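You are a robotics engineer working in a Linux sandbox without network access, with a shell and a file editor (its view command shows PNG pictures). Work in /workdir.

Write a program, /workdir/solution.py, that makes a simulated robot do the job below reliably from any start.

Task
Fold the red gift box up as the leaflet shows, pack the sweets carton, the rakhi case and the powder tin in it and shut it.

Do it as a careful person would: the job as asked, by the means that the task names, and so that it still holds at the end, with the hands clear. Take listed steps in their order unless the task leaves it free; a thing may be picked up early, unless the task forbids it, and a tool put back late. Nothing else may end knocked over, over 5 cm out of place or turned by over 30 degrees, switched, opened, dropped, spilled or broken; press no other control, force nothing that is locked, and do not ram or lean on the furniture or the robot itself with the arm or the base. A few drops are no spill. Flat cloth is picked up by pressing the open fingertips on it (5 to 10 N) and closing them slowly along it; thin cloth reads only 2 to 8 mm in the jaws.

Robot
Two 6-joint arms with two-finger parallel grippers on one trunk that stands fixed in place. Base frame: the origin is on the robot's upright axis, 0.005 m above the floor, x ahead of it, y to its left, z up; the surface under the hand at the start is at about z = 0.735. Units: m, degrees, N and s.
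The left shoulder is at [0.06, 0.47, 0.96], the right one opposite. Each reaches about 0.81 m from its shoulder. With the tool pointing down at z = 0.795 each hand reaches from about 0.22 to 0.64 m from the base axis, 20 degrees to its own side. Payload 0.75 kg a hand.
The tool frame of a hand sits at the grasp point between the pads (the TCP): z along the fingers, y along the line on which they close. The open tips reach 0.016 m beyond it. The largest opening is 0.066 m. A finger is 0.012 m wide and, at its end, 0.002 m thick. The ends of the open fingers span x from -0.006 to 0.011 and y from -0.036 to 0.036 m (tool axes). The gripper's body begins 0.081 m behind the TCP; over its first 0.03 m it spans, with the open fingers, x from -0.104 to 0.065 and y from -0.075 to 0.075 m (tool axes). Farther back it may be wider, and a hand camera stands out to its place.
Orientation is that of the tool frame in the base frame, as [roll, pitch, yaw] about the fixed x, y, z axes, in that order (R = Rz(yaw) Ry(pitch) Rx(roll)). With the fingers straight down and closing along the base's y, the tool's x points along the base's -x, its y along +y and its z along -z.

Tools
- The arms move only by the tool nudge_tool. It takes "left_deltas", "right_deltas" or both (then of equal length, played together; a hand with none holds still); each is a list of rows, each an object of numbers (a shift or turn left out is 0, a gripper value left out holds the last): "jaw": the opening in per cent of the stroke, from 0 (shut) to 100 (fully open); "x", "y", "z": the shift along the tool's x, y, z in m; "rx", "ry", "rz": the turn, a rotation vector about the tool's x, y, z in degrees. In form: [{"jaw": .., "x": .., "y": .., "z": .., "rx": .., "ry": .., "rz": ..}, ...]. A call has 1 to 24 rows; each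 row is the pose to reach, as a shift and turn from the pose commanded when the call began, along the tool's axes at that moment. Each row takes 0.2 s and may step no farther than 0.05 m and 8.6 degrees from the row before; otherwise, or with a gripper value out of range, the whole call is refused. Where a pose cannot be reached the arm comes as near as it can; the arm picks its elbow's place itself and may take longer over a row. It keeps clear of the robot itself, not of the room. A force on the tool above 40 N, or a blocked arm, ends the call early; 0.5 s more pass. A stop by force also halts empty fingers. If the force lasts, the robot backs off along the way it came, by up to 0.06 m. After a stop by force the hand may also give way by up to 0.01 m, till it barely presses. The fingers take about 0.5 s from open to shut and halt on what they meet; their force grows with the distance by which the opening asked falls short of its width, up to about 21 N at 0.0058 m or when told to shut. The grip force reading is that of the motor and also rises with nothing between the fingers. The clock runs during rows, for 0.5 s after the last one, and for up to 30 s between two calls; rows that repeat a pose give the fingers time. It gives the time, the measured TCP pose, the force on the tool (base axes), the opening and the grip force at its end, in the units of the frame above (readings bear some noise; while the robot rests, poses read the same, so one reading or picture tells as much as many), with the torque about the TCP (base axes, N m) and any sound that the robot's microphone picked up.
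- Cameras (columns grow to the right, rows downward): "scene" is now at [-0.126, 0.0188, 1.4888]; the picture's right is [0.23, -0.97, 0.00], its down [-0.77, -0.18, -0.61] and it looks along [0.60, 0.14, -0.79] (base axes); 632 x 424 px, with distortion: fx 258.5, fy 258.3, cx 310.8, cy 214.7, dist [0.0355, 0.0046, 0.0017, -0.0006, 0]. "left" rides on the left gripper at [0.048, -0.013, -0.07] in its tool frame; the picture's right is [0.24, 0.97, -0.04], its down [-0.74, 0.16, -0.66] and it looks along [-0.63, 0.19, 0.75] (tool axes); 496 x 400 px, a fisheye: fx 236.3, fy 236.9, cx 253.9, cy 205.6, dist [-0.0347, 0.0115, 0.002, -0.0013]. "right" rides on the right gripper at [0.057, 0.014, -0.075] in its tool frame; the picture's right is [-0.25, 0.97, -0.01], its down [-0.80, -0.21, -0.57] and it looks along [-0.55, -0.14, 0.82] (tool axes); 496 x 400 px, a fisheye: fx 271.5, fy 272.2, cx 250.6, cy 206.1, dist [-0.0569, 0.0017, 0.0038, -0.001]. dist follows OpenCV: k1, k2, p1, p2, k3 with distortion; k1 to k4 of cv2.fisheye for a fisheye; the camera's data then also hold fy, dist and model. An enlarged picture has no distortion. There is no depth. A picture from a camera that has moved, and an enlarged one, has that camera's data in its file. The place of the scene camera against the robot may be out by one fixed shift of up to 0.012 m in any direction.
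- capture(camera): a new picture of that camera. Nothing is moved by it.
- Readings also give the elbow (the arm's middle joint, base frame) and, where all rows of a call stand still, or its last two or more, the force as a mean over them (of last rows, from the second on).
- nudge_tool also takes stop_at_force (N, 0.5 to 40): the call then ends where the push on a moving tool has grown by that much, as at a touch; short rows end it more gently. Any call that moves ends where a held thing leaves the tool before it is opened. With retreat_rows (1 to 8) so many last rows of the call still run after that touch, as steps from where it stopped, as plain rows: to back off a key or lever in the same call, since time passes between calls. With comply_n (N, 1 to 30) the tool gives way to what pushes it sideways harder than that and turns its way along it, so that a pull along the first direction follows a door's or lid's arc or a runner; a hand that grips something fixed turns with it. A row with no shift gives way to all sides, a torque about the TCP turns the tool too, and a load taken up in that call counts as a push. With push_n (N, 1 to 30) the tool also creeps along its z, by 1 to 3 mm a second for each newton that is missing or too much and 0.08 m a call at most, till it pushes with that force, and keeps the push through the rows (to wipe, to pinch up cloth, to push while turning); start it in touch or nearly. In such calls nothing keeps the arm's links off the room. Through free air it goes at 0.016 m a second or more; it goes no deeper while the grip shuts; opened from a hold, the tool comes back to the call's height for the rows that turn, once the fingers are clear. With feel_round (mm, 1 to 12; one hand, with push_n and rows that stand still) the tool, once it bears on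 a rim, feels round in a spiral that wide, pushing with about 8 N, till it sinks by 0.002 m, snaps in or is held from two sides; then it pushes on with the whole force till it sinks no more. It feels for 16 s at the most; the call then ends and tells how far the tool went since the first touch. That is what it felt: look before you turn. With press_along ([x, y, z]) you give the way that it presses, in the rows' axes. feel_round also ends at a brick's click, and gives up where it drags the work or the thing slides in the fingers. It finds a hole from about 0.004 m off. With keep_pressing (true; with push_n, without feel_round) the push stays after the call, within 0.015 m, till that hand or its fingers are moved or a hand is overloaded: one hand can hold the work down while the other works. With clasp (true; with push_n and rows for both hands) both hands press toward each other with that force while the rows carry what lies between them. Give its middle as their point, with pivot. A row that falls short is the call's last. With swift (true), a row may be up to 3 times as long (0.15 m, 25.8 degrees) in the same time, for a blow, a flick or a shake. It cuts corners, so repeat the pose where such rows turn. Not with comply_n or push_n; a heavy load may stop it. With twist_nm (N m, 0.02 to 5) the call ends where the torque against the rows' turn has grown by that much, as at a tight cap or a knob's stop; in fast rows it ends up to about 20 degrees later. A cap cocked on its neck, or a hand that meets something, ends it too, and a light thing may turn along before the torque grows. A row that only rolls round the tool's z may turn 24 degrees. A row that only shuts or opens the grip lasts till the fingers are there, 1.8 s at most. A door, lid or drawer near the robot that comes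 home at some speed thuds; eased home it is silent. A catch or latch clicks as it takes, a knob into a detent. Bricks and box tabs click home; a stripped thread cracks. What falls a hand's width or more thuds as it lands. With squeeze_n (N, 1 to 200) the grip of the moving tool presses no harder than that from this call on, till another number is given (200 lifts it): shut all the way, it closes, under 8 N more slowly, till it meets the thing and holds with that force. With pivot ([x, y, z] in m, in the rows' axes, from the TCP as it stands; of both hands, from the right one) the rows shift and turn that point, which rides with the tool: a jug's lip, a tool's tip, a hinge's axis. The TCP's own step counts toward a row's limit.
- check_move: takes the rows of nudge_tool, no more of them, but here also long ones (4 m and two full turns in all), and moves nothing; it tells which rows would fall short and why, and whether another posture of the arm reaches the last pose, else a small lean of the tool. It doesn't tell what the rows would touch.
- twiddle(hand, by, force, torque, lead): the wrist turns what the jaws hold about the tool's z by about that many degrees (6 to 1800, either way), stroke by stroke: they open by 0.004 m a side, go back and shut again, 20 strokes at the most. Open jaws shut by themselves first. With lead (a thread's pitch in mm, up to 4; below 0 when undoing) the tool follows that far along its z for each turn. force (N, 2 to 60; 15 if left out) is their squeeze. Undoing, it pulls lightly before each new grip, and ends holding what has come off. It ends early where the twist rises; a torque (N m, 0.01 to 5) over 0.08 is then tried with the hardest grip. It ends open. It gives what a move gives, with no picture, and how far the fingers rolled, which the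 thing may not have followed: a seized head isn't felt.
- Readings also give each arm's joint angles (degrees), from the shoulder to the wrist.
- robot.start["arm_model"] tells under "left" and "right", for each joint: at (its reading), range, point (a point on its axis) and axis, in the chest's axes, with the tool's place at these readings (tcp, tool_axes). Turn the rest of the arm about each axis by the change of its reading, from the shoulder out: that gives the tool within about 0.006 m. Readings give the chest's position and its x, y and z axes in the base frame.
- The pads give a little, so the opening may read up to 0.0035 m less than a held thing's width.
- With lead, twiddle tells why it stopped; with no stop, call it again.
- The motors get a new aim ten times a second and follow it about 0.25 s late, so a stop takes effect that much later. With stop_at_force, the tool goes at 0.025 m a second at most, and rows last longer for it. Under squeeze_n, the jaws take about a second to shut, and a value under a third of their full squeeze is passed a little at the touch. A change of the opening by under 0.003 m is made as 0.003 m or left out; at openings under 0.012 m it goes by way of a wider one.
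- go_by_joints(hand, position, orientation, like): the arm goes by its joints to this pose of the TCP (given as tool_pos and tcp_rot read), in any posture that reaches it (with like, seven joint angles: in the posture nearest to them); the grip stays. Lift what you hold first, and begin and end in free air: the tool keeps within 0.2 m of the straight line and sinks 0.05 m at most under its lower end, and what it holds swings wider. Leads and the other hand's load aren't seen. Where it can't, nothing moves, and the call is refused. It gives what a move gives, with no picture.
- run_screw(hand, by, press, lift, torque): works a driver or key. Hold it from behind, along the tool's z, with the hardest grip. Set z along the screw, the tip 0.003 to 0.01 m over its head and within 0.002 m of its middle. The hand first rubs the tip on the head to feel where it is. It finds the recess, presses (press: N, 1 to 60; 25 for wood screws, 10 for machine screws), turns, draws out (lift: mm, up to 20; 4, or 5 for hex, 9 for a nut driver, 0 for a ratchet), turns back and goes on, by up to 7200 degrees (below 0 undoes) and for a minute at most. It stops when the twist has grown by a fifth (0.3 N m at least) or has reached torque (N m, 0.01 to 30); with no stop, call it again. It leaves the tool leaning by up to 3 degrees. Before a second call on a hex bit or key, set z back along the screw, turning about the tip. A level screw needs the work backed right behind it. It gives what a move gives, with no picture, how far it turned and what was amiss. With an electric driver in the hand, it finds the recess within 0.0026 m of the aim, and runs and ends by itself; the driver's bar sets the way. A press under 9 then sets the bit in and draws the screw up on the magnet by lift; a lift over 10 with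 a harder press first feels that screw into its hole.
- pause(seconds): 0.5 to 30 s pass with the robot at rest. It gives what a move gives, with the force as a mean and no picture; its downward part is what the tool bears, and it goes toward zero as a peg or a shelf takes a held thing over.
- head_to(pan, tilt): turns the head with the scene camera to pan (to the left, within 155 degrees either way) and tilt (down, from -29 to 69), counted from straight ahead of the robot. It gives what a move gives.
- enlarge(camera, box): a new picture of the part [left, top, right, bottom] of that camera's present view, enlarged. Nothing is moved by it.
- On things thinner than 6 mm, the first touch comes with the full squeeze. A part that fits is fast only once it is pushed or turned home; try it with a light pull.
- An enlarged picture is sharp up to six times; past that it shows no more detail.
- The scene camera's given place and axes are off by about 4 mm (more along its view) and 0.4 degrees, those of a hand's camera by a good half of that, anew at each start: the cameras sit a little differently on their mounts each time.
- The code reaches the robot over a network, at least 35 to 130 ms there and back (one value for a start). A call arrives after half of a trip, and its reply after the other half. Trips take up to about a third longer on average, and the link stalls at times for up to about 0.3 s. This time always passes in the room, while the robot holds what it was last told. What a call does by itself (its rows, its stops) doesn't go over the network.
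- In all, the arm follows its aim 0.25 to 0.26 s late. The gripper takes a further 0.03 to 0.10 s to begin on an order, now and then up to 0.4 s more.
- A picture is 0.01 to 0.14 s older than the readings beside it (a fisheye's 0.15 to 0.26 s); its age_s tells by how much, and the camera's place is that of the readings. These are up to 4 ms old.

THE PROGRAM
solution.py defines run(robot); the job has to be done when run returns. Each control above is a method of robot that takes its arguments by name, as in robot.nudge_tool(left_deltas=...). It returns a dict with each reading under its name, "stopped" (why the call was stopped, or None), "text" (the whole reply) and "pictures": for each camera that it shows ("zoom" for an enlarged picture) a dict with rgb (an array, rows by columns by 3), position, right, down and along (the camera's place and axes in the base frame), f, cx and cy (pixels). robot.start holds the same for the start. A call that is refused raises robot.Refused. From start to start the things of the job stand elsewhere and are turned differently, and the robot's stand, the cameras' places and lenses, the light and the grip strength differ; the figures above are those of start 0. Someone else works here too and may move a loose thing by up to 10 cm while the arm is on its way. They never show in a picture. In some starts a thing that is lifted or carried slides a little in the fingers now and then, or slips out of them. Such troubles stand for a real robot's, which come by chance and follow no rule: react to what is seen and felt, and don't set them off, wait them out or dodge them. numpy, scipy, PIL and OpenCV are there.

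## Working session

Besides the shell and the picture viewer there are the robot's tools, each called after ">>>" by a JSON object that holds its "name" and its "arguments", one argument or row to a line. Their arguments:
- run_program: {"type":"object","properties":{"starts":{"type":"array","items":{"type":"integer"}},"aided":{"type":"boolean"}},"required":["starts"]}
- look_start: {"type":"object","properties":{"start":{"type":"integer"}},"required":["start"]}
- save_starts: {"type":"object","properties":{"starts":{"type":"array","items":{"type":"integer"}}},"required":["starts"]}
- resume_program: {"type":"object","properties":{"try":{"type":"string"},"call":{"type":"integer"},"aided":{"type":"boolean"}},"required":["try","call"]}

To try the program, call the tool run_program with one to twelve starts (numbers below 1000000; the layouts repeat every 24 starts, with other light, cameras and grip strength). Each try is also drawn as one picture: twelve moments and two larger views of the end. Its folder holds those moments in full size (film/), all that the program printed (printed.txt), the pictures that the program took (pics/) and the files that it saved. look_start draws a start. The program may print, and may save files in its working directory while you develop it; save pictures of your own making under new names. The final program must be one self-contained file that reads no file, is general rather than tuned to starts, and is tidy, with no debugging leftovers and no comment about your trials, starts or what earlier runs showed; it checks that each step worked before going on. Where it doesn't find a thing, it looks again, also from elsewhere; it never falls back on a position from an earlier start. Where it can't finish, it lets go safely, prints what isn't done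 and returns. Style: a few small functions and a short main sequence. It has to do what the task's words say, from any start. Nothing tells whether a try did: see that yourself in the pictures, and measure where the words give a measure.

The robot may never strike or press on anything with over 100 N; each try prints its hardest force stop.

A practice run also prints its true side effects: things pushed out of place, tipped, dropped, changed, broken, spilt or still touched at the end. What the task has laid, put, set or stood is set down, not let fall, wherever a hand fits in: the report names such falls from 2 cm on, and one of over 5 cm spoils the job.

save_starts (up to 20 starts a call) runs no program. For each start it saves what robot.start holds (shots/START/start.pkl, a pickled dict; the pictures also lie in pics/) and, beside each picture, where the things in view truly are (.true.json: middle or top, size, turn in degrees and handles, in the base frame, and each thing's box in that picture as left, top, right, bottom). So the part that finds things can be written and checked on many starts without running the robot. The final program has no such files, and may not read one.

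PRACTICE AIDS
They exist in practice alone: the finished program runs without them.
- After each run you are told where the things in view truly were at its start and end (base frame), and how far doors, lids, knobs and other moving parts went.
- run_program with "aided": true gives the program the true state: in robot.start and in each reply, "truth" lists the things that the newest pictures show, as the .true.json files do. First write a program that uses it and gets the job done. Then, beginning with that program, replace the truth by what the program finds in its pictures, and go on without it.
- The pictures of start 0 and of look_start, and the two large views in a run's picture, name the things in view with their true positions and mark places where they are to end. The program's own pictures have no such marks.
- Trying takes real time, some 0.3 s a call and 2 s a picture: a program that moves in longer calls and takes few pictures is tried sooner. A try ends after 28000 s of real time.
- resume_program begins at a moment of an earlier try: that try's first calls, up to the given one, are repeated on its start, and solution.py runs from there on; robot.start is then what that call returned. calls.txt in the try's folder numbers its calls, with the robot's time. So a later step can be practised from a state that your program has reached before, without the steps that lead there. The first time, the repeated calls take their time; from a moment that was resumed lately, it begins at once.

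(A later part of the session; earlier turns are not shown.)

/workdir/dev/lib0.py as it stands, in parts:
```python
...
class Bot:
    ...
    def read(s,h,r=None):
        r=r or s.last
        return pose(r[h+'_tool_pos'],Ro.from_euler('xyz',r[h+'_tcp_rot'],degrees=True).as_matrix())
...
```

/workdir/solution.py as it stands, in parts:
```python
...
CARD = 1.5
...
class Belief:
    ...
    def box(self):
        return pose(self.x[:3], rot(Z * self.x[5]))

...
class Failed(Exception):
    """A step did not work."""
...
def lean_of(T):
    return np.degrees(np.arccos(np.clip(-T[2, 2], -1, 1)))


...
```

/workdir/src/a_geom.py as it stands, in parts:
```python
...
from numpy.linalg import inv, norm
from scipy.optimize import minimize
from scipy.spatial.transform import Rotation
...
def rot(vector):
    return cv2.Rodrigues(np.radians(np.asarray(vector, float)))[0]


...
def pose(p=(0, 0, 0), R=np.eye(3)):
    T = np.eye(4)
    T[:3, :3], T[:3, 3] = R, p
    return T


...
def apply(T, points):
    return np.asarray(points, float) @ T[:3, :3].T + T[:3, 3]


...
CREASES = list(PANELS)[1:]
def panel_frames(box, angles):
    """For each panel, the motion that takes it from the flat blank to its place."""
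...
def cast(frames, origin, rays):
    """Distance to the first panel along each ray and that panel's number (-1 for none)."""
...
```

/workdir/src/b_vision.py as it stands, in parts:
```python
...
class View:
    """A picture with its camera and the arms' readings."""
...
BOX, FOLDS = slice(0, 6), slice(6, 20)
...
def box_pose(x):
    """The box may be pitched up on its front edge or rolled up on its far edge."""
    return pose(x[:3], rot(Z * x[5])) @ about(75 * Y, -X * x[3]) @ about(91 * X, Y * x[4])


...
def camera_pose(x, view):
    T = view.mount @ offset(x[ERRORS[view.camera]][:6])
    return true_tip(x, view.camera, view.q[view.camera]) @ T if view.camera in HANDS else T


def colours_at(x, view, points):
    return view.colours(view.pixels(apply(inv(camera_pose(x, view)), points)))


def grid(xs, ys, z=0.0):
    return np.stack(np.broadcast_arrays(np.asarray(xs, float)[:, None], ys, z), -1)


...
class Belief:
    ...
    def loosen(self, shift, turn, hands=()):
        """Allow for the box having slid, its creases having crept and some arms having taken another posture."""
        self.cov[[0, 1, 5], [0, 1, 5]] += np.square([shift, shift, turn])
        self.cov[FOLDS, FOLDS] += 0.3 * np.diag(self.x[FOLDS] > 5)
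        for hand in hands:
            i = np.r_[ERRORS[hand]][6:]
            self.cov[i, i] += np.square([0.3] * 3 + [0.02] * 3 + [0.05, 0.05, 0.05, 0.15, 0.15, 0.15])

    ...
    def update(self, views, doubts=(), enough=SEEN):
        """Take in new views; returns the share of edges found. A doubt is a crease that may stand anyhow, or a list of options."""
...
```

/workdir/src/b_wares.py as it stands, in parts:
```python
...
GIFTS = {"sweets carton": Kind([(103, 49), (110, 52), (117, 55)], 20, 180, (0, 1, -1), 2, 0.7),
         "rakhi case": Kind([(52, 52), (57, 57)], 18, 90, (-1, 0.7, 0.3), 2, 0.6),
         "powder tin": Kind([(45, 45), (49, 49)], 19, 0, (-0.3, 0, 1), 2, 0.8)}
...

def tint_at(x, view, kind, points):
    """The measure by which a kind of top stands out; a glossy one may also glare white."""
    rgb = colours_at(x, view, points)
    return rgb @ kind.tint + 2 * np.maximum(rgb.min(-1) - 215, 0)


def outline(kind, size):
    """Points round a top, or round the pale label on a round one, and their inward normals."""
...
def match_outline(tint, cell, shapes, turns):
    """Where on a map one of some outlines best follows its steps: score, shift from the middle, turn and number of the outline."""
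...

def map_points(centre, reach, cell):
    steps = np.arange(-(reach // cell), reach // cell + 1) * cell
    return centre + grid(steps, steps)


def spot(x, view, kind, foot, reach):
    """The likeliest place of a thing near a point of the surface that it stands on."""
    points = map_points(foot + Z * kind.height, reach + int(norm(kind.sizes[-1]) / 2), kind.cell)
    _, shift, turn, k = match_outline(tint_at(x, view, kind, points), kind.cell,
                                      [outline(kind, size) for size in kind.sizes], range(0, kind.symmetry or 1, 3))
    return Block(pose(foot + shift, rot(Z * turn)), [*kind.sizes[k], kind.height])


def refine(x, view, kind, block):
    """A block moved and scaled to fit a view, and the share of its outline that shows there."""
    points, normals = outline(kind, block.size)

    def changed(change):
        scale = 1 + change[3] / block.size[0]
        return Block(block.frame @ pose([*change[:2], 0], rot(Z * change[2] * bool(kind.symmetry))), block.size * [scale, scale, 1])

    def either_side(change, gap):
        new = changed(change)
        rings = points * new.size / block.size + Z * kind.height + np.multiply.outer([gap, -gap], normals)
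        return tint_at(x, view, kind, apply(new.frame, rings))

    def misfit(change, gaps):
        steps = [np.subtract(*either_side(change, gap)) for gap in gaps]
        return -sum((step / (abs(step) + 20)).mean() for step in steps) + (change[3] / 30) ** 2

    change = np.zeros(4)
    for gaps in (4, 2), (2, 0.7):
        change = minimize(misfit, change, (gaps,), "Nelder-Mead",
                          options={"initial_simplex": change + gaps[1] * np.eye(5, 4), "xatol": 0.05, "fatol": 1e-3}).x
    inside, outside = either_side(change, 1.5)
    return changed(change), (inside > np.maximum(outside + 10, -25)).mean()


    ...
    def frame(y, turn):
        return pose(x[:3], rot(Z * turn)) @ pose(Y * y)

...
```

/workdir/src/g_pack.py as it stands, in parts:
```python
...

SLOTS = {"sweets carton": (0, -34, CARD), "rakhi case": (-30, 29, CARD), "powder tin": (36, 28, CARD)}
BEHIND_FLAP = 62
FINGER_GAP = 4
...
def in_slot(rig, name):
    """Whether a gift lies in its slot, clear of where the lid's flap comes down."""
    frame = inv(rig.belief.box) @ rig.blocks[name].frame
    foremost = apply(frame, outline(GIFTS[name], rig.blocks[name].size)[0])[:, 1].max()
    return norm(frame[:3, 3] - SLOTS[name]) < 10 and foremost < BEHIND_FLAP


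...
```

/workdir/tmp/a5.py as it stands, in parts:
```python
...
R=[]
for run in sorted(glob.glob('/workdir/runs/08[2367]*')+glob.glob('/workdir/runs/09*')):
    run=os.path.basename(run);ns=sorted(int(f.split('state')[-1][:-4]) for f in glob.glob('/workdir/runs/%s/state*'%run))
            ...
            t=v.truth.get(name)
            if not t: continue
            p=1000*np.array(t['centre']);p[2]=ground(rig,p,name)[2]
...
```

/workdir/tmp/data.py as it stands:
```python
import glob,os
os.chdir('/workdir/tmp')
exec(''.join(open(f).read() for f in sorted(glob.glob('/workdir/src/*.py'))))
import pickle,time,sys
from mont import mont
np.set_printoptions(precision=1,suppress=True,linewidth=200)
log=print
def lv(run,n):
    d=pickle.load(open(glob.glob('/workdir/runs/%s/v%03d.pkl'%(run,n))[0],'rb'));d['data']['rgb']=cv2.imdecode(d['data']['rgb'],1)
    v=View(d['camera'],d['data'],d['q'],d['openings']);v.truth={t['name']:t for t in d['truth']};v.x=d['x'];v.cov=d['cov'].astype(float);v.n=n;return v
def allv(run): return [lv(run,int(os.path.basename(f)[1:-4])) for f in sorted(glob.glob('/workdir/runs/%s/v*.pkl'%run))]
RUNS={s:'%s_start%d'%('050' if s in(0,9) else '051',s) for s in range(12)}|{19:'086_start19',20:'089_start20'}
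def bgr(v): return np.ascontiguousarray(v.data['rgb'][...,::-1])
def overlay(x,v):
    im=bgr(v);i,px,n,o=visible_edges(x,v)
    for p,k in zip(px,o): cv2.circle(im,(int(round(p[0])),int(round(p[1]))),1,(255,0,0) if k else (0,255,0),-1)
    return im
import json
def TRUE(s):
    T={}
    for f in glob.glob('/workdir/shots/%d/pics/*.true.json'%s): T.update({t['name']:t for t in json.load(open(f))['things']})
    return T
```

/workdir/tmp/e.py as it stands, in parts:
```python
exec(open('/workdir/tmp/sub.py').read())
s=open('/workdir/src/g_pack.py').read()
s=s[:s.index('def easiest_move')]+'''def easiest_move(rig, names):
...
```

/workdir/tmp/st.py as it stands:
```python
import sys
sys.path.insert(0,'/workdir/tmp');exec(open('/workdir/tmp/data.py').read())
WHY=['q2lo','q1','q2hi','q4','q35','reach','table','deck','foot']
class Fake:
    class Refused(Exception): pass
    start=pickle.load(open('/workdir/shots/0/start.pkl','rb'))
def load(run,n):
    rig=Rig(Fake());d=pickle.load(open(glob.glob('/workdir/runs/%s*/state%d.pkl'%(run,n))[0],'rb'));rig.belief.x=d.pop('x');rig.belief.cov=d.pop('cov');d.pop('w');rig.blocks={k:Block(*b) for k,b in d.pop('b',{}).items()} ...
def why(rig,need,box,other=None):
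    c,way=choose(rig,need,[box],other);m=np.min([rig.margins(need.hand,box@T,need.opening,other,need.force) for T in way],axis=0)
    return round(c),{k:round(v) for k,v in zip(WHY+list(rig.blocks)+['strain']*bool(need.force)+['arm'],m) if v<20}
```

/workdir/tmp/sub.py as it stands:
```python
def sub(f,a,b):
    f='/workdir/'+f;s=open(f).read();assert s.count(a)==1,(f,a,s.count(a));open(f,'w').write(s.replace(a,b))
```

>>> {"name": "run_program", "arguments": {
  "starts": [33,30,29,32,43,44],
  "aided": true
}}

```text
start 33: the program ran to its end; ended at 1063 s after 602 calls; force stops 0; side effects: none; picture: runs/091_start33/film.png
truly, at the start (base frame, m): red gift box middle [0.404, -0.358, 0.746], turned 167.0 degrees; sweets carton middle [0.528, 0.078, 0.764], turned 127.0 degrees; red gift box inside top [0.404, -0.359, 0.747], turned 167.0 degrees; rakhi case middle [0.475, 0.009, 0.763], turned -14.0 degrees; powder tin middle [0.44, -0.053, 0.764], turned -19.0 degrees; red gift box front wall middle [0.426, -0.259, 0.746], turned to -0.0 degrees (shut 90.0, open 0.0); red gift box back wall middle [0.382, -0.456, 0.746], turned to -0.0 degrees (shut 90.0, open 0.0); red gift box wall top middle [0.432, -0.232, 0.746], turned to -0.0 degrees (shut 90.0, open 0.0); red gift box left side middle [0.518, -0.383, 0.746], turned to -0.0 degrees (shut 90.0, open 0.0); red gift box right side middle [0.289, -0.332, 0.746], turned to -0.0 degrees (shut 90.0, open 0.0); red gift box inner wall middle [0.438, -0.204, 0.746], turned to -0.0 degrees (shut 90.0, open 0.0); red gift box left front ear middle [0.54, -0.284, 0.746], turned to -0.0 degrees (shut 90.0, open 0.0); red gift box right front ear middle [0.312, -0.233, 0.746],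 turned to -0.0 degrees (shut 90.0, open 0.0); red gift box left back ear middle [0.496, -0.481, 0.746], turned to 0.0 degrees (shut 90.0, open 0.0); red gift box right back ear middle [0.268, -0.43, 0.746], turned to 0.0 degrees (shut 90.0, open 0.0); red gift box lid middle [0.361, -0.551, 0.746], turned to 0.0 degrees (shut 90.0, open 0.0)
truly, at the end (base frame, m): red gift box middle [0.375, -0.253, 0.746], turned -176.0 degrees; sweets carton middle [0.379, -0.289, 0.756], turned -176.0 degrees; red gift box inside top [0.375, -0.255, 0.747], turned -176.0 degrees; rakhi case middle [0.341, -0.224, 0.755], turned 6.0 degrees; powder tin middle [0.409, -0.225, 0.757], turned 30.0 degrees; red gift box right back ear middle [0.317, -0.33, 0.772], turned to 89.5 degrees (shut 90.0, open 0.0); red gift box back wall middle [0.38, -0.329, 0.772], turned to 87.7 degrees (shut 90.0, open 0.0); red gift box right lid wing middle [0.287, -0.261, 0.777], turned to 88.4 degrees (shut 90.0, open 0.0); red gift box left back ear middle [0.443, -0.322, 0.772], turned to 89.5 degrees (shut 90.0, open 0.0); red gift box right side middle [0.284, -0.26, 0.772], turned to 89.8 degrees (shut 90.0, open 0.0); red gift box lid middle [0.376, -0.259, 0.797], turned to 92.7 degrees (shut 90.0, open 0.0)
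truly, parts that move: red gift box front wall turns from 90 (shut) to 0 (open) degrees: -0 at the start, -3 to 91.6 on the way, 89.5 at the end; red gift box back wall turns from 90 (shut) to 0 (open) degrees: -0 at the start, -2.2 to 90.1 on the way, 87.7 at the end; red gift box wall top turns from 90 (shut) to 0 (open) degrees: -0 at the start, -5.4 to 97.1 on the way, 95.7 at the end; red gift box left side turns from 90 (shut) to 0 (open) degrees: -0 at the start, -0 to 143.2 on the way, 89.7 at the end; red gift box right side turns from 90 (shut) to 0 (open) degrees: -0 at the start, -0 to 144.7 on the way, 89.8 at the end; red gift box inner wall turns from 90 (shut) to 0 (open) degrees: -0 at the start, -11.9 to 108.7 on the way, 83.5 at the end; red gift box left front ear turns from 90 (shut) to 0 (open) degrees: -0 at the start, -11.3 to 142.5 on the way, 89.6 at the end; red gift box right front ear turns from 90 (shut) to 0 (open) degrees: -0 at the start, -14.3 to 142.5 on the way, 89.6 at the end

start 30: the program ran to its end; ended at 1164 s after 675 calls; force stops 0; side effects: none; picture: runs/091_start30/film.png
truly, at the start (base frame, m): red gift box middle [0.384, -0.212, 0.733], turned 138.0 degrees; sweets carton middle [0.593, 0.073, 0.751], turned 70.0 degrees; red gift box inside top [0.383, -0.212, 0.734], turned 138.0 degrees; rakhi case middle [0.523, 0.11, 0.751], turned -126.0 degrees; powder tin middle [0.441, 0.155, 0.751], turned -73.0 degrees; red gift box back wall middle [0.317, -0.287, 0.733], turned to -0.0 degrees (shut 90.0, open 0.0); red gift box right side middle [0.296, -0.134, 0.733], turned to 0.0 degrees (shut 90.0, open 0.0); red gift box front wall middle [0.451, -0.136, 0.733], turned to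 -0.0 degrees (shut 90.0, open 0.0); red gift box right back ear middle [0.23, -0.209, 0.733], turned to 0.0 degrees (shut 90.0, open 0.0); red gift box left side middle [0.471, -0.29, 0.733], turned to -0.0 degrees (shut 90.0, open 0.0); red gift box wall top middle [0.47, -0.115, 0.733], turned to -0.0 degrees (shut 90.0, open 0.0); red gift box right front ear middle [0.364, -0.058, 0.733], turned to -0.0 degrees (shut 90.0, open 0.0); red gift box left back ear middle [0.404, -0.364, 0.733], turned to 0.0 degrees (shut 90.0, open 0.0); red gift box inner wall middle [0.488, -0.094, 0.733], turned to -0.0 degrees (shut 90.0, open 0.0); small project board middle [0.512, 0.127, 0.737], turned -116.0 degrees; red gift box left front ear middle [0.538, -0.214, 0.733], turned to -0.0 degrees (shut 90.0, open 0.0)
truly, at the end (base frame, m): red gift box middle [0.362, -0.257, 0.733], turned 180.0 degrees; sweets carton middle [0.359, -0.292, 0.744], turned 0.0 degrees; red gift box inside top [0.362, -0.258, 0.734], turned 180.0 degrees; rakhi case middle [0.33, -0.222, 0.744], turned -90.0 degrees; powder tin middle [0.397, -0.231, 0.744], turned -125.0 degrees; red gift box right back ear middle [0.299, -0.329, 0.759], turned to 89.5 degrees (shut 90.0, open 0.0); red gift box back wall middle [0.362, -0.332, 0.759], turned to 87.8 degrees (shut 90.0, open 0.0); red gift box left back ear middle [0.426, -0.33, 0.759], turned to 89.5 degrees (shut 90.0, open 0.0); red gift box lid middle [0.362, -0.262, 0.784], turned to 93.6 degrees (shut 90.0, open 0.0); red gift box right lid wing middle [0.274, -0.259, 0.763], turned to 88.4 degrees (shut 90.0, open 0.0); red gift box right side middle [0.271, -0.256, 0.759], turned to 89.7 degrees (shut 90.0, open 0.0)
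truly, parts that move: red gift box back wall turns from 90 (shut) to 0 (open) degrees: -0 at the start, -2.1 to 89.5 on the way, 87.8 at the end; red gift box right side turns from 90 (shut) to 0 (open) degrees: 0 at the start, 0 to 145.1 on the way, 89.7 at the end; red gift box front wall turns from 90 (shut) to 0 (open) degrees: -0 at the start, -2.3 to 90.6 on the way, 89.5 at the end; red gift box right back ear turns from 90 (shut) to 0 (open) degrees: 0 at the start, -15 to 142.7 on the way, 89.5 at the end; red gift box left side turns from 90 (shut) to 0 (open) degrees: -0 at the start, -0 to 144.2 on the way, 89.6 at the end; red gift box wall top turns from 90 (shut) to 0 (open) degrees: -0 at the start, -4.2 to 95.6 on the way, 94.2 at the end; red gift box right front ear turns from 90 (shut) to 0 (open) degrees: -0 at the start, -15 to 142.7 on the way, 89.6 at the end; red gift box left back ear turns from 90 (shut) to 0 (open) degrees: 0 at the start, -13.2 to 142.9 on the way, 89.5 at the end

start 29: the program ran to its end; ended at 1131 s after 629 calls; force stops 0; side effects: none; picture: runs/091_start29/film.png
truly, at the start (base frame, m): red gift box middle [0.456, -0.101, 0.742], turned -160.0 degrees; sweets carton middle [0.316, 0.284, 0.759], turned 86.0 degrees; red gift box inside top [0.457, -0.102, 0.743], turned -160.0 degrees; rakhi case middle [0.424, 0.261, 0.758], turned 84.0 degrees; powder tin middle [0.492, 0.231, 0.759], turned 166.0 degrees; red gift box right front ear middle [0.312, -0.046, 0.742], turned to -0.0 degrees (shut 90.0, open 0.0); small project board middle [0.418, 0.271, 0.745], turned 81.0 degrees; red gift box right side middle [0.346, -0.141, 0.742], turned to -0.0 degrees (shut 90.0,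 open 0.0); red gift box wall top middle [0.412, 0.02, 0.742], turned to -0.0 degrees (shut 90.0, open 0.0); red gift box front wall middle [0.421, -0.006, 0.742], turned to -0.0 degrees (shut 90.0, open 0.0); red gift box inner wall middle [0.402, 0.046, 0.742], turned to -0.0 degrees (shut 90.0, open 0.0); red gift box right back ear middle [0.381, -0.235, 0.742], turned to 0.0 degrees (shut 90.0, open 0.0); red gift box back wall middle [0.491, -0.195, 0.742], turned to -0.0 degrees (shut 90.0, open 0.0); red gift box left front ear middle [0.531, 0.035, 0.742], turned to -0.0 degrees (shut 90.0, open 0.0); red gift box left side middle [0.566, -0.061, 0.742], turned to -0.0 degrees (shut 90.0, open 0.0); red gift box right lid wing middle [0.425, -0.327, 0.742], turned to 0.0 degrees (shut 90.0, open 0.0)
truly, at the end (base frame, m): red gift box middle [0.435, -0.227, 0.742], turned 173.0 degrees; sweets carton middle [0.434, -0.261, 0.753], turned 173.0 degrees; red gift box inside top [0.435, -0.229, 0.743], turned 173.0 degrees; rakhi case middle [0.409, -0.196, 0.752], turned 83.0 degrees; powder tin middle [0.476, -0.204, 0.752], turned -109.0 degrees; red gift box right back ear middle [0.364, -0.292, 0.768], turned to 89.5 degrees (shut 90.0, open 0.0); red gift box back wall middle [0.426, -0.302, 0.768], turned to 87.7 degrees (shut 90.0, open 0.0); small project board middle [0.418, 0.271, 0.745], turned 81.0 degrees
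truly, parts that move: red gift box right front ear turns from 90 (shut) to 0 (open) degrees: -0 at the start, -8 to 142 on the way, 89.6 at the end; red gift box right side turns from 90 (shut) to 0 (open) degrees: -0 at the start, -0 to 141.6 on the way, 89.4 at the end; red gift box wall top turns from 90 (shut) to 0 (open) degrees: -0 at the start, -4.2 to 91.8 on the way, 90.4 at the end; red gift box front wall turns from 90 (shut) to 0 (open) degrees: -0 at the start, -2 to 93.2 on the way, 89.5 at the end; red gift box inner wall turns from 90 (shut) to 0 (open) degrees: -0 at the start, -0 to 124.6 on the way, 88.8 at the end; red gift box right back ear turns from 90 (shut) to 0 (open) degrees: 0 at the start, -7.9 to 142.7 on the way, 89.5 at the end; red gift box back wall turns from 90 (shut) to 0 (open) degrees: -0 at the start, -2.3 to 87.7 on the way, 87.7 at the end; red gift box left front ear turns from 90 (shut) to 0 (open) degrees: -0 at the start, -9.9 to 143.2 on the way, 89.6 at the end

start 32: the program ran to its end; ended at 1153 s after 632 calls; force stops 0; side effects: none; picture: runs/091_start32/film.png
truly, at the start (base frame, m): red gift box middle [0.395, -0.198, 0.748], turned 165.0 degrees; sweets carton middle [0.522, 0.153, 0.766], turned 173.0 degrees; red gift box inside top [0.394, -0.199, 0.749], turned 165.0 degrees; rakhi case middle [0.484, 0.073, 0.766], turned 62.0 degrees; powder tin middle [0.455, 0.012, 0.767], turned 75.0 degrees; red gift box right side middle [0.281, -0.169, 0.748], turned to -0.0 degrees (shut 90.0, open 0.0); red gift box right back ear middle [0.257, -0.265, 0.748], turned to 0.0 degrees (shut 90.0, open 0.0); red gift box right front ear middle [0.307, -0.07, 0.748], turned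 to -0.0 degrees (shut 90.0, open 0.0); red gift box back wall middle [0.369, -0.295, 0.748], turned to 0.0 degrees (shut 90.0, open 0.0); red gift box front wall middle [0.42, -0.1, 0.748], turned to -0.0 degrees (shut 90.0, open 0.0); red gift box wall top middle [0.427, -0.073, 0.748], turned to -0.0 degrees (shut 90.0, open 0.0); red gift box right lid wing middle [0.24, -0.366, 0.748], turned to -0.0 degrees (shut 90.0, open 0.0); red gift box inner wall middle [0.434, -0.046, 0.748], turned to -0.0 degrees (shut 90.0, open 0.0); red gift box lid middle [0.345, -0.389, 0.748], turned to -0.1 degrees (shut 90.0, open 0.0); small project board middle [0.491, 0.072, 0.753], turned -25.0 degrees; red gift box left side middle [0.508, -0.227, 0.748], turned to 0.0 degrees (shut 90.0, open 0.0)
truly, at the end (base frame, m): red gift box middle [0.353, -0.271, 0.748], turned 176.0 degrees; sweets carton middle [0.352, -0.306, 0.759], turned -5.0 degrees; red gift box inside top [0.352, -0.272, 0.749], turned 176.0 degrees; rakhi case middle [0.323, -0.238, 0.758], turned 175.0 degrees; powder tin middle [0.391, -0.25, 0.759], turned -65.0 degrees; red gift box right back ear middle [0.284, -0.339, 0.774], turned to 89.5 degrees (shut 90.0, open 0.0); red gift box back wall middle [0.347, -0.347, 0.774], turned to 87.7 degrees (shut 90.0, open 0.0); red gift box left back ear middle [0.411, -0.348, 0.774], turned to 89.5 degrees (shut 90.0, open 0.0); red gift box lid middle [0.352, -0.277, 0.8], turned to 92.7 degrees (shut 90.0, open 0.0); red gift box right lid wing middle [0.265, -0.267, 0.779], turned to 88.5 degrees (shut 90.0, open 0.0); red gift box right side middle [0.262, -0.265, 0.774], turned to 89.7 degrees (shut 90.0, open 0.0)
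truly, parts that move: red gift box right side turns from 90 (shut) to 0 (open) degrees: -0 at the start, -0 to 144 on the way, 89.7 at the end; red gift box right back ear turns from 90 (shut) to 0 (open) degrees: 0 at the start, -12.9 to 143.6 on the way, 89.5 at the end; red gift box right front ear turns from 90 (shut) to 0 (open) degrees: -0 at the start, -12.9 to 142.3 on the way, 89.6 at the end; red gift box back wall turns from 90 (shut) to 0 (open) degrees: 0 at the start, -2.4 to 90.5 on the way, 87.7 at the end; red gift box front wall turns from 90 (shut) to 0 (open) degrees: -0 at the start, -0.9 to 90.5 on the way, 89.5 at the end; red gift box wall top turns from 90 (shut) to 0 (open) degrees: -0 at the start, -4.3 to 95.5 on the way, 94.2 at the end; red gift box right lid wing turns from 90 (shut) to 0 (open) degrees: -0 at the start, -1.5 to 150.5 on the way, 88.5 at the end; red gift box inner wall turns from 90 (shut) to 0 (open) degrees: -0 at the start, -0.7 to 128.5 on the way, 85 at the end

start 43: the program ran to its end; ended at 1185 s after 651 calls; force stops 0; side effects: none; picture: runs/091_start43/film.png
truly, at the start (base frame, m): red gift box middle [0.348, -0.155, 0.739], turned 148.0 degrees; sweets carton middle [0.504, 0.157, 0.756], turned -102.0 degrees; red gift box inside top [0.348, -0.156, 0.74], turned 148.0 degrees; rakhi case middle [0.424, 0.15, 0.756], turned 0.0 degrees; powder tin middle [0.334, 0.166, 0.756], turned -145.0 degrees; red gift box right side middle [0.249, -0.093, 0.739], turned to -0.0 degrees (shut 90.0, open 0.0); red gift box front wall middle [0.401, -0.069, 0.739], turned to -0.0 degrees (shut 90.0, open 0.0); red gift box back wall middle [0.296, -0.241, 0.739], turned to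 -0.0 degrees (shut 90.0, open 0.0); small project board middle [0.41, 0.162, 0.742], turned -99.0 degrees; red gift box wall top middle [0.416, -0.045, 0.739], turned to -0.0 degrees (shut 90.0, open 0.0); red gift box right front ear middle [0.302, -0.007, 0.739], turned to -0.0 degrees (shut 90.0, open 0.0); red gift box right back ear middle [0.197, -0.179, 0.739], turned to 0.0 degrees (shut 90.0, open 0.0); red gift box left side middle [0.448, -0.216, 0.739], turned to -0.0 degrees (shut 90.0, open 0.0); red gift box inner wall middle [0.431, -0.021, 0.739], turned to -0.0 degrees (shut 90.0, open 0.0); red gift box left front ear middle [0.501, -0.129, 0.739], turned to -0.0 degrees (shut 90.0, open 0.0); red gift box left back ear middle [0.396, -0.301, 0.739], turned to 0.0 degrees (shut 90.0, open 0.0)
truly, at the end (base frame, m): red gift box middle [0.371, -0.165, 0.739], turned 173.0 degrees; sweets carton middle [0.365, -0.198, 0.749], turned 173.0 degrees; red gift box inside top [0.37, -0.166, 0.74], turned 173.0 degrees; rakhi case middle [0.343, -0.13, 0.749], turned 83.0 degrees; powder tin middle [0.408, -0.141, 0.749], turned -63.0 degrees
truly, parts that move: red gift box right side turns from 90 (shut) to 0 (open) degrees: -0 at the start, -0 to 145.6 on the way, 89.3 at the end; red gift box front wall turns from 90 (shut) to 0 (open) degrees: -0 at the start, -2.7 to 90.6 on the way, 89.5 at the end; red gift box back wall turns from 90 (shut) to 0 (open) degrees: -0 at the start, -2.3 to 87.7 on the way, 87.7 at the end; red gift box wall top turns from 90 (shut) to 0 (open) degrees: -0 at the start, -4.6 to 91.4 on the way, 90 at the end; red gift box right front ear turns from 90 (shut) to 0 (open) degrees: -0 at the start, -17.9 to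 143.5 on the way, 89.6 at the end; red gift box right back ear turns from 90 (shut) to 0 (open) degrees: 0 at the start, -17.9 to 142.2 on the way, 88 at the end; red gift box left side turns from 90 (shut) to 0 (open) degrees: -0 at the start, -0 to 145.1 on the way, 89.4 at the end; red gift box inner wall turns from 90 (shut) to 0 (open) degrees: -0 at the start, -0 to 127.7 on the way, 89.2 at the end

start 44: the program ran to its end; ended at 1299 s after 737 calls; force stops 0; side effects: none; picture: runs/091_start44/film.png
truly, at the start (base frame, m): red gift box middle [0.384, 0.011, 0.738], turned -166.0 degrees; sweets carton middle [0.43, 0.368, 0.755], turned 118.0 degrees; red gift box inside top [0.384, 0.01, 0.739], turned -166.0 degrees; rakhi case middle [0.363, 0.305, 0.755], turned 52.0 degrees; powder tin middle [0.292, 0.283, 0.756], turned 152.0 degrees; small project board middle [0.349, 0.316, 0.742], turned -63.0 degrees; red gift box right side middle [0.27, -0.018, 0.738], turned to -0.0 degrees (shut 90.0, open 0.0); red gift box right front ear middle [0.245, 0.08, 0.738], turned to -0.0 degrees (shut 90.0, open 0.0); red gift box right back ear middle [0.295, -0.115, 0.738], turned to 0.0 degrees (shut 90.0, open 0.0); red gift box front wall middle [0.358, 0.109, 0.738], turned to -0.0 degrees (shut 90.0, open 0.0); red gift box wall top middle [0.351, 0.136, 0.738], turned to -0.0 degrees (shut 90.0, open 0.0); red gift box back wall middle [0.409, -0.086, 0.738], turned to -0.0 degrees (shut 90.0, open 0.0); red gift box inner wall middle [0.344, 0.163, 0.738], turned to -0.0 degrees (shut 90.0, open 0.0); red gift box left side middle [0.497, 0.04, 0.738], turned to -0.0 degrees (shut 90.0, open 0.0); red gift box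 right lid wing middle [0.329, -0.211, 0.738], turned to 0.0 degrees (shut 90.0, open 0.0); red gift box left front ear middle [0.471, 0.139, 0.738], turned to -0.0 degrees (shut 90.0, open 0.0)
truly, at the end (base frame, m): red gift box middle [0.383, -0.178, 0.738], turned -174.0 degrees; sweets carton middle [0.386, -0.211, 0.749], turned 6.0 degrees; red gift box inside top [0.383, -0.179, 0.739], turned -174.0 degrees; rakhi case middle [0.349, -0.147, 0.748], turned 96.0 degrees; powder tin middle [0.414, -0.15, 0.75], turned 69.0 degrees; small project board middle [0.349, 0.316, 0.742], turned -63.0 degrees; red gift box right back ear middle [0.328, -0.256, 0.764], turned to 89.5 degrees (shut 90.0, open 0.0)
truly, parts that move: red gift box right side turns from 90 (shut) to 0 (open) degrees: -0 at the start, -0 to 146.1 on the way, 89.6 at the end; red gift box right front ear turns from 90 (shut) to 0 (open) degrees: -0 at the start, -19.5 to 142.1 on the way, 89.6 at the end; red gift box right back ear turns from 90 (shut) to 0 (open) degrees: 0 at the start, -19.4 to 142.8 on the way, 89.5 at the end; red gift box front wall turns from 90 (shut) to 0 (open) degrees: -0 at the start, -2.8 to 90.6 on the way, 89.5 at the end; red gift box wall top turns from 90 (shut) to 0 (open) degrees: -0 at the start, -4 to 94.2 on the way, 92.6 at the end; red gift box back wall turns from 90 (shut) to 0 (open) degrees: -0 at the start, -2.4 to 87.7 on the way, 87.7 at the end; red gift box inner wall turns from 90 (shut) to 0 (open) degrees: -0 at the start, -0 to 126.9 on the way, 86.6 at the end; red gift box left side turns from 90 (shut) to 0 (open) degrees: -0 at the start, -0 to 144 on the way, 89.4 at the end
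```

```bash
cd /workdir; for s in 33 30 29 32 43 44; do echo "--- $s"; ./ll 091_start$s 150 | grep "MISHAP\|short"; grep " look" runs/091_start$s/log.txt | tail -1 | grep -o "back [0-9/.?]* lid [0-9/.?]* flap [0-9/.?]*"; grep -c "next step 9" runs/091_start$s/log.txt; grep found runs/091_start$s/log.txt | tail -2 | head -1; grep " look" runs/091_start$s/log.txt | awk '{print $3}' | sort -n | head -3 | tr '\n' ' '; done
```

```text
--- 33
MISHAP stopped in row 24 (right hand) the held thing left the tool [rock_s, follow, move]
back 88/87.7 lid 90/92.7 flap 89/87.1
1
  found 560 r [-34.  29.   2.] true s[  1 -37  11]-180/0 r[-33  29  10]3/0 p[34 24 12]26/0
0.55 0.56 0.58 --- 30
MISHAP the powder tin was moved [move_gift, require]
back 87/87.8 lid 91/93.6 flap 89/86.3
1
  found 633 r [-31.  31.   0.] true s[ -4 -33  11]-0/0 r[-33  37  11]-89/0 p[34 27 11]-125/0
0.64 0.68 0.69 --- 29
back 88/87.7 lid 91/92.8 flap 89/87.0
1
  found 599 r [-32.  28.   2.] true s[  1 -36  13]180/0 r[-31  26  12]90/0 p[36 26 12]-102/0
0.62 0.63 0.64 --- 32
 !! 62 right hand out of reach, approached as fas the arm can row 1 (row 1 the arm cant take that pose from this posture; short by 0.0 m and 3.0 degre
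 !! 80 right hand out of reach, approached as fas the arm can row 1 (row 1 the arm cant take that pose from this posture; short by 0.0 m and 3.0 degre
back 88/87.7 lid 91/92.7 flap 89/87.1
1
  found 592 r [-34.  29.   2.] true s[  0 -36  12]-0/0 r[-33  30  11]180/0 p[36 22 12]-60/0
0.57 0.57 0.59 --- 43
MISHAP stopped in row 17 (right hand) the held thing left the tool [rock_s, follow, move]
MISHAP stopped in row 15 (right hand) the held thing left the tool [rock_s, follow, move]
back 87/87.7 lid 91/91.8 flap 89/88.0
1
  found 621 r [-33.  30.   2.] true s[ -2 -34  10]-179/0 r[-34  31  10]91/0 p[32 29 10]-55/0
0.59 0.61 0.63 --- 44
MISHAP stopped in row 20 (right hand) the held thing left the tool [rock_s, follow, move]
 !! 186 right hand out of reach, approached as fas the arm can row 1 (row 1 the arm cant take that pose from this posture; short by 0.0 m and 3.0 degr
MISHAP the box doesnt look as it should [<lambda>, turn_ears, bend, approach, look2, look]
back 89/87.7 lid 90/92.5 flap 89/87.3
1
  found 695 r [-32.  35.   2.] true s[  0 -32  11]0/0 r[-30  35  10]90/0 p[34 26 12]63/0
box 0.43 0.46 
```

```bash
cd /workdir && cat runs/088_start21/pics/632_zoom.json | cut -c1-400; sed -n 86,112p src/b_wares.py; cat > tmp/a7.py <<'E'
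exec(open('/workdir/tmp/st.py').read())
rig=load('090_start21',648);b=rig.belief;v0=lv('090_start21',647)
def V(n):
    d=json.load(open('/workdir/runs/088_start21/pics/%d_zoom.json'%n));d['rgb']=cv2.imread('/workdir/runs/088_start21/pics/%d_zoom.png'%n)[...,::-1]
    return View('scene',d,v0.q,v0.openings)
b.loosen(10,5);print(b.update([V(630)],['back','lid']),b.x[:6])
for n,name in zip((631,632,633),GIFTS):
    t=time.time();k=GIFTS[name];bl,s=refine(b.x,V(n),k,spot(b.x,V(n),k,apply(b.box,SLOTS[name]),40));rig.blocks[name]=bl
    print(name,apply(inv(b.box),bl.frame[:3,3]),bl.size,round(s,2),in_slot(rig,name),round(time.time()-t,2))
E
python3 tmp/a7.py
```

```text
{"position": [-0.1263, -0.0069, 1.4863], "right": [-0.0854, -0.9963, 0.0], "down": [-0.8051, 0.069, -0.5891], "along": [0.5869, -0.0503, -0.8081], "f": 1677.6, "cx": -71.0, "cy": 53.6, "age_s": 0.038}
    pale[cv2.dilate(np.uint8(redness(rgb) > view.red), np.ones((3, 3))) > 0] = np.nan
    foot = grid([0], np.arange(-LEAFLET[1] / 2, LEAFLET[1] / 2, 2))[0]
    score, shift, turn, _ = match_outline(pale, cell, [(foot, foot * 0 + X)], np.arange(-45, 45, 1.5))
    frame = pose(centre + shift, rot(Z * turn) @ rot(Y * LEAFLET_LEAN)) @ pose(X * LEAFLET[0] / 2)
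    return Block(frame, LEAFLET + 20 * Y) if score > 0.3 else None


def find_wall(x, view):
    """The wall along the table's right edge, as a block: it begins at the line that best parts two even surfaces."""
    def frame(y, turn):
        return pose(x[:3], rot(Z * turn)) @ pose(Y * y)

    def contrast(edge):
        points = apply(frame(*edge), grid(range(0, 500, 10), [60, 10, -10, -40]))
        pixels = view.pixels(apply(inv(camera_pose(x, view)), points))
        light = np.log(view.colours(pixels) + 10)
        steps = norm(np.diff(light - 0.7 * light.mean(2, keepdims=True), axis=1), axis=2)
        shown = cv2.remap(bright, pixels.astype(np.float32), None, cv2.INTER_NEAREST).all(1)
        return np.tanh(steps @ [-15, 15, -15])[shown].sum()

    bright = cv2.erode(np.uint8(view.rgb.max(2) > 60), np.ones((9, 9)))
    edge = max(product(range(-900, -480, 6), range(-30, 31, 2)), key=contrast)
    return Block(frame(*edge) @ pose((0, -250, -100)), (2000, 500, 2000))

0.7421503330161751 [ 337.6 -269.8  732.2    0.     0.     7.7]
sweets carton [ -2.1 -38.3   1.5] [107.7  50.9  20. ] 1.0 True 0.28
rakhi case [-28.9  34.9   1.5] [45.9 45.9 18. ] 0.59 True 0.13
powder tin [34.6 24.6  1.5] [48.8 48.8 19. ] 1.0 True 0.07
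```

```bash
cd /workdir && python3 - <<'E'
exec(open('tmp/sub.py').read())
sub('src/b_wares.py','''def tint_at(x, view, kind, points):
    """The measure by which a kind of top stands out; a glossy one may also glare white."""
    rgb = colours_at(x, view, points)
    return rgb @ kind.tint + 2 * np.maximum(rgb.min(-1) - 215, 0)
''','''def map_points(centre, reach, cell):
    steps = np.arange(-(reach // cell), reach // cell + 1) * cell
    return centre + grid(steps, steps)


def tint_map(x, view, kind, foot, reach, cell):
    """A map of the measure by which a kind of top stands out, blank where the box hides it; a glossy top may also glare white."""
    points = map_points(foot + Z * kind.height, reach + int(norm(kind.sizes[-1]) / 2), cell)
    rgb, eye = colours_at(x, view, points), camera_pose(x, view)[:3, 3]
    depth, _ = cast(panel_frames(pose(4 * Z) @ box_pose(x), dict(zip(CREASES, x[FOLDS]))), eye, (points - eye).reshape(-1, 3))
    return np.where(depth.reshape(points.shape[:2]) < 1, np.nan, rgb @ kind.tint + 2 * np.maximum(rgb.min(-1) - 215, 0))
''')
sub('src/b_wares.py','''def map_points(centre, reach, cell):
    steps = np.arange(-(reach // cell), reach // cell + 1) * cell
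    return centre + grid(steps, steps)


def spot(''','def spot(')
sub('src/b_wares.py','''    points = map_points(foot + Z * kind.height, reach + int(norm(kind.sizes[-1]) / 2), kind.cell)
    _, shift, turn, k = match_outline(tint_at(x, view, kind, points), kind.cell,
''','''    _, shift, turn, k = match_outline(tint_map(x, view, kind, foot, reach, kind.cell), kind.cell,
''')
sub('src/b_wares.py','''    """A block moved and scaled to fit a view, and the share of its outline that shows there."""
    points, normals = outline(kind, block.size)
''','''    """A block moved and scaled to fit a view, and the share of its unhidden outline that shows there."""
    points, normals = outline(kind, block.size)
    tint = tint_map(x, view, kind, block.frame[:3, 3], 15, 1)
''')
sub('src/b_wares.py','''        return tint_at(x, view, kind, apply(new.frame, rings))
''','''        cells = apply(new.frame, rings) - block.frame[:3, 3] + len(tint) // 2
        return map_coordinates(tint, np.moveaxis(cells, -1, 0)[:2], order=1, cval=np.nan)
''')
sub('src/b_wares.py','''steps = [np.subtract(*either_side(change, gap)) for gap in gaps]''','''steps = [np.nan_to_num(np.subtract(*either_side(change, gap))) for gap in gaps]''')
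sub('src/b_wares.py','''(inside > np.maximum(outside + 10, -25)).mean()''','''(inside > np.maximum(outside + 10, -15)).mean() / max(np.isfinite(inside + outside).mean(), 0.7)''')
sub('src/a_geom.py','from scipy.optimize','from scipy.ndimage import map_coordinates\nfrom scipy.optimize')
E
python3 tmp/a7.py; sed -i "s/glob.glob('\/workdir\/runs\/08\[2367\]\*')/glob.glob('\/workdir\/runs\/08[367]*')/; s/            if not t: continue/            if not t or v.x[STATE.index('lid')]>60: continue/" tmp/a5.py; python3 tmp/a5.py | sed 's/np.float64//g'
```

```text
0.7421503330161751 [ 337.6 -269.8  732.2    0.     0.     7.7]
sweets carton [ -2.1 -38.3   1.5] [107.7  50.9  20. ] 1.0 True 0.3
rakhi case [-32.3  37.1   1.5] [51.6 51.6 18. ] 0.93 False 0.13
powder tin [34.6 24.5  1.5] [48.8 48.8 19. ] 1.0 True 0.07
sweets carton head 104 share [ 90.  94. 100. 100.] err [ 2.2  7.2 10.5] size [-1.  -0.5  0.6] false 0.7 [((0.9), '083_start8', 529), ((0.94), '083_start1', 564)]
sweets carton hand 59 share [ 88.  89.  93. 100.] err [2.7 7.3 7.7] size [-1.4 -0.5  1.9] false 0.0 [((0.88), '083_start8', 497), ((0.89), '083_start5', 518)]
rakhi case head 109 share [81. 87. 95. 97.] err [ 2.8  6.5 10.6] size [-2.4 -0.5  0.6] false 0.45 [((0.81), '083_start1', 619), ((0.82), '083_start5', 587)]
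rakhi case hand 59 share [88. 93. 95. 97.] err [2.2 6.2 8.3] size [-2.4 -1.   1.3] false 0.0 [((0.88), '091_start30', 475), ((0.93), '083_start8', 539)]
powder tin head 105 share [ 93. 100. 100. 100.] err [ 2.5  8.1 10.7] size [-2.  -0.6  4.4] false 0.75 [((0.93), '083_start1', 661), ((0.97), '086_start19', 614)]
powder tin hand 58 share [ 77.  77.  84. 100.] err [ 2.7  7.3 30.7] size [-2.7  0.7  6.1] false 0.0 [((0.77), '090_start21', 598), ((0.77), '090_start21', 612)]
```

```bash
cd /workdir && cat > tmp/a8.py <<'E'
exec(open('/workdir/tmp/st.py').read())
for run in sorted(glob.glob('/workdir/runs/08[36]*')+glob.glob('/workdir/runs/09*')):
    run=os.path.basename(run);L=[l.split() for l in open('/workdir/runs/%s/log.txt'%run) if ' found' in l and ' r [' in l]
    if not L: continue
    n=int(L[-1][1]);v=lv(run,n);name='rakhi case';k=GIFTS[name];B=box_pose(v.x)
    if 'red gift box' not in v.truth: continue
    bl,s=refine(v.x,v,k,spot(v.x,v,k,apply(B,SLOTS[name]),40));F=inv(B)@bl.frame
    tb,t=v.truth['red gift box'],v.truth[name];TB=pose(1000*np.array(tb['centre']),rot(Z*(tb['yaw']+180)));G=inv(TB)@pose(1000*np.array(t['centre']),rot(Z*t['yaw']));sz=1000*np.array(t['size'])
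    print(run,F[:2,3],G[:2,3],bl.size[0].round(1),sz,'foremost %.1f true %.1f'%(apply(F,outline(k,bl.size)[0])[:,1].max(),apply(G,outline(k,sz)[0])[:,1].max()))
E
python3 tmp/a8.py
```

```text
083_start1 [-34.1  30. ] [-32.6  30.2] 52.6 [53. 53. 17.] foremost 56.5 true 56.7
083_start10 [-30.   30.4] [-30.4  30. ] 54.3 [56. 56. 19.] foremost 58.0 true 58.0
083_start11 [-31.2  31. ] [-29.1  31.7] 55.1 [56. 56. 17.] foremost 59.1 true 60.1
083_start5 [-32.   32.4] [-29.3  32.7] 54.9 [56. 56. 17.] foremost 59.8 true 60.7
083_start7 [-31.   29.1] [-29.2  29.3] 50.7 [52. 52. 18.] foremost 54.7 true 55.3
083_start8 [-33.   24.6] [-33.2  26.5] 53.1 [58. 58. 17.] foremost 51.3 true 55.5
086_start19 [-31.1  24.8] [-31.9  24.5] 55.1 [56. 56. 19.] foremost 52.6 true 53.0
090_start20 [-32.7  30.7] [-30.9  31.4] 50.4 [51. 51. 18.] foremost 56.3 true 56.9
090_start21 [-29.7  26.2] [-30.2  28.3] 51.8 [54. 54. 19.] foremost 52.2 true 55.3
091_start29 [-31.8  28.4] [-29.6  27.6] 54.9 [56. 56. 17.] foremost 56.2 true 55.6
091_start30 [-33.7  34.1] [-34.5  34.9] 55.9 [57. 57. 19.] foremost 62.1 true 63.9
091_start32 [-33.4  30.5] [-33.4  30.6] 56.2 [58. 58. 17.] foremost 58.8 true 59.6
091_start33 [-34.5  30.6] [-34.   30.4] 57.2 [59. 59. 17.] foremost 60.2 true 61.3
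091_start43 [-32.8  30.4] [-32.1  31.3] 54.3 [56. 56. 19.] foremost 57.9 true 59.3
091_start44 [-31.9  34.3] [-31.   34.5] 50.4 [51. 51. 18.] foremost 59.8 true 60.0
```

```bash
cd /workdir && python3 - <<'E'
exec(open('tmp/sub.py').read())
sub('src/g_pack.py','(0, -34, CARD), "rakhi case": (-30, 29, CARD), "powder tin": (36, 28, CARD)','(0, -36, CARD), "rakhi case": (-30, 27, CARD), "powder tin": (36, 27, CARD)')
sub('src/g_pack.py','BEHIND_FLAP = 62','BEHIND_FLAP = 60.5')
E
grep "next step 7" runs/091_start32/log.txt; n=$(grep "next step 7" runs/091_start32/log.txt | awk '{print $3}'); ./rs 091_start32 $n 7 99 4; cat >> solution.py <<'E'
_mg,_tuck=move_gift,tuck
ONCE={}
def move_gift(rig,name,hand,start,end):
    if name=='rakhi case' and norm((inv(rig.belief.box)@end)[:2,3])<60 and not ONCE.get('c'):
        ONCE['c']=1;end=pose(rig.belief.box[:3,1]*12)@end
    log('move',name,hand,round(lean_of(start)),(inv(rig.belief.box)@start)[:3,3],(inv(rig.belief.box)@end)[:3,3])
    _mg(rig,name,hand,start,end)
def tuck(rig):
    if not ONCE.get('t'):
        ONCE['t']=1;raise Failed('test')
    _tuck(rig)
E
```

```text
== saved 486 next step 7 t=914
```

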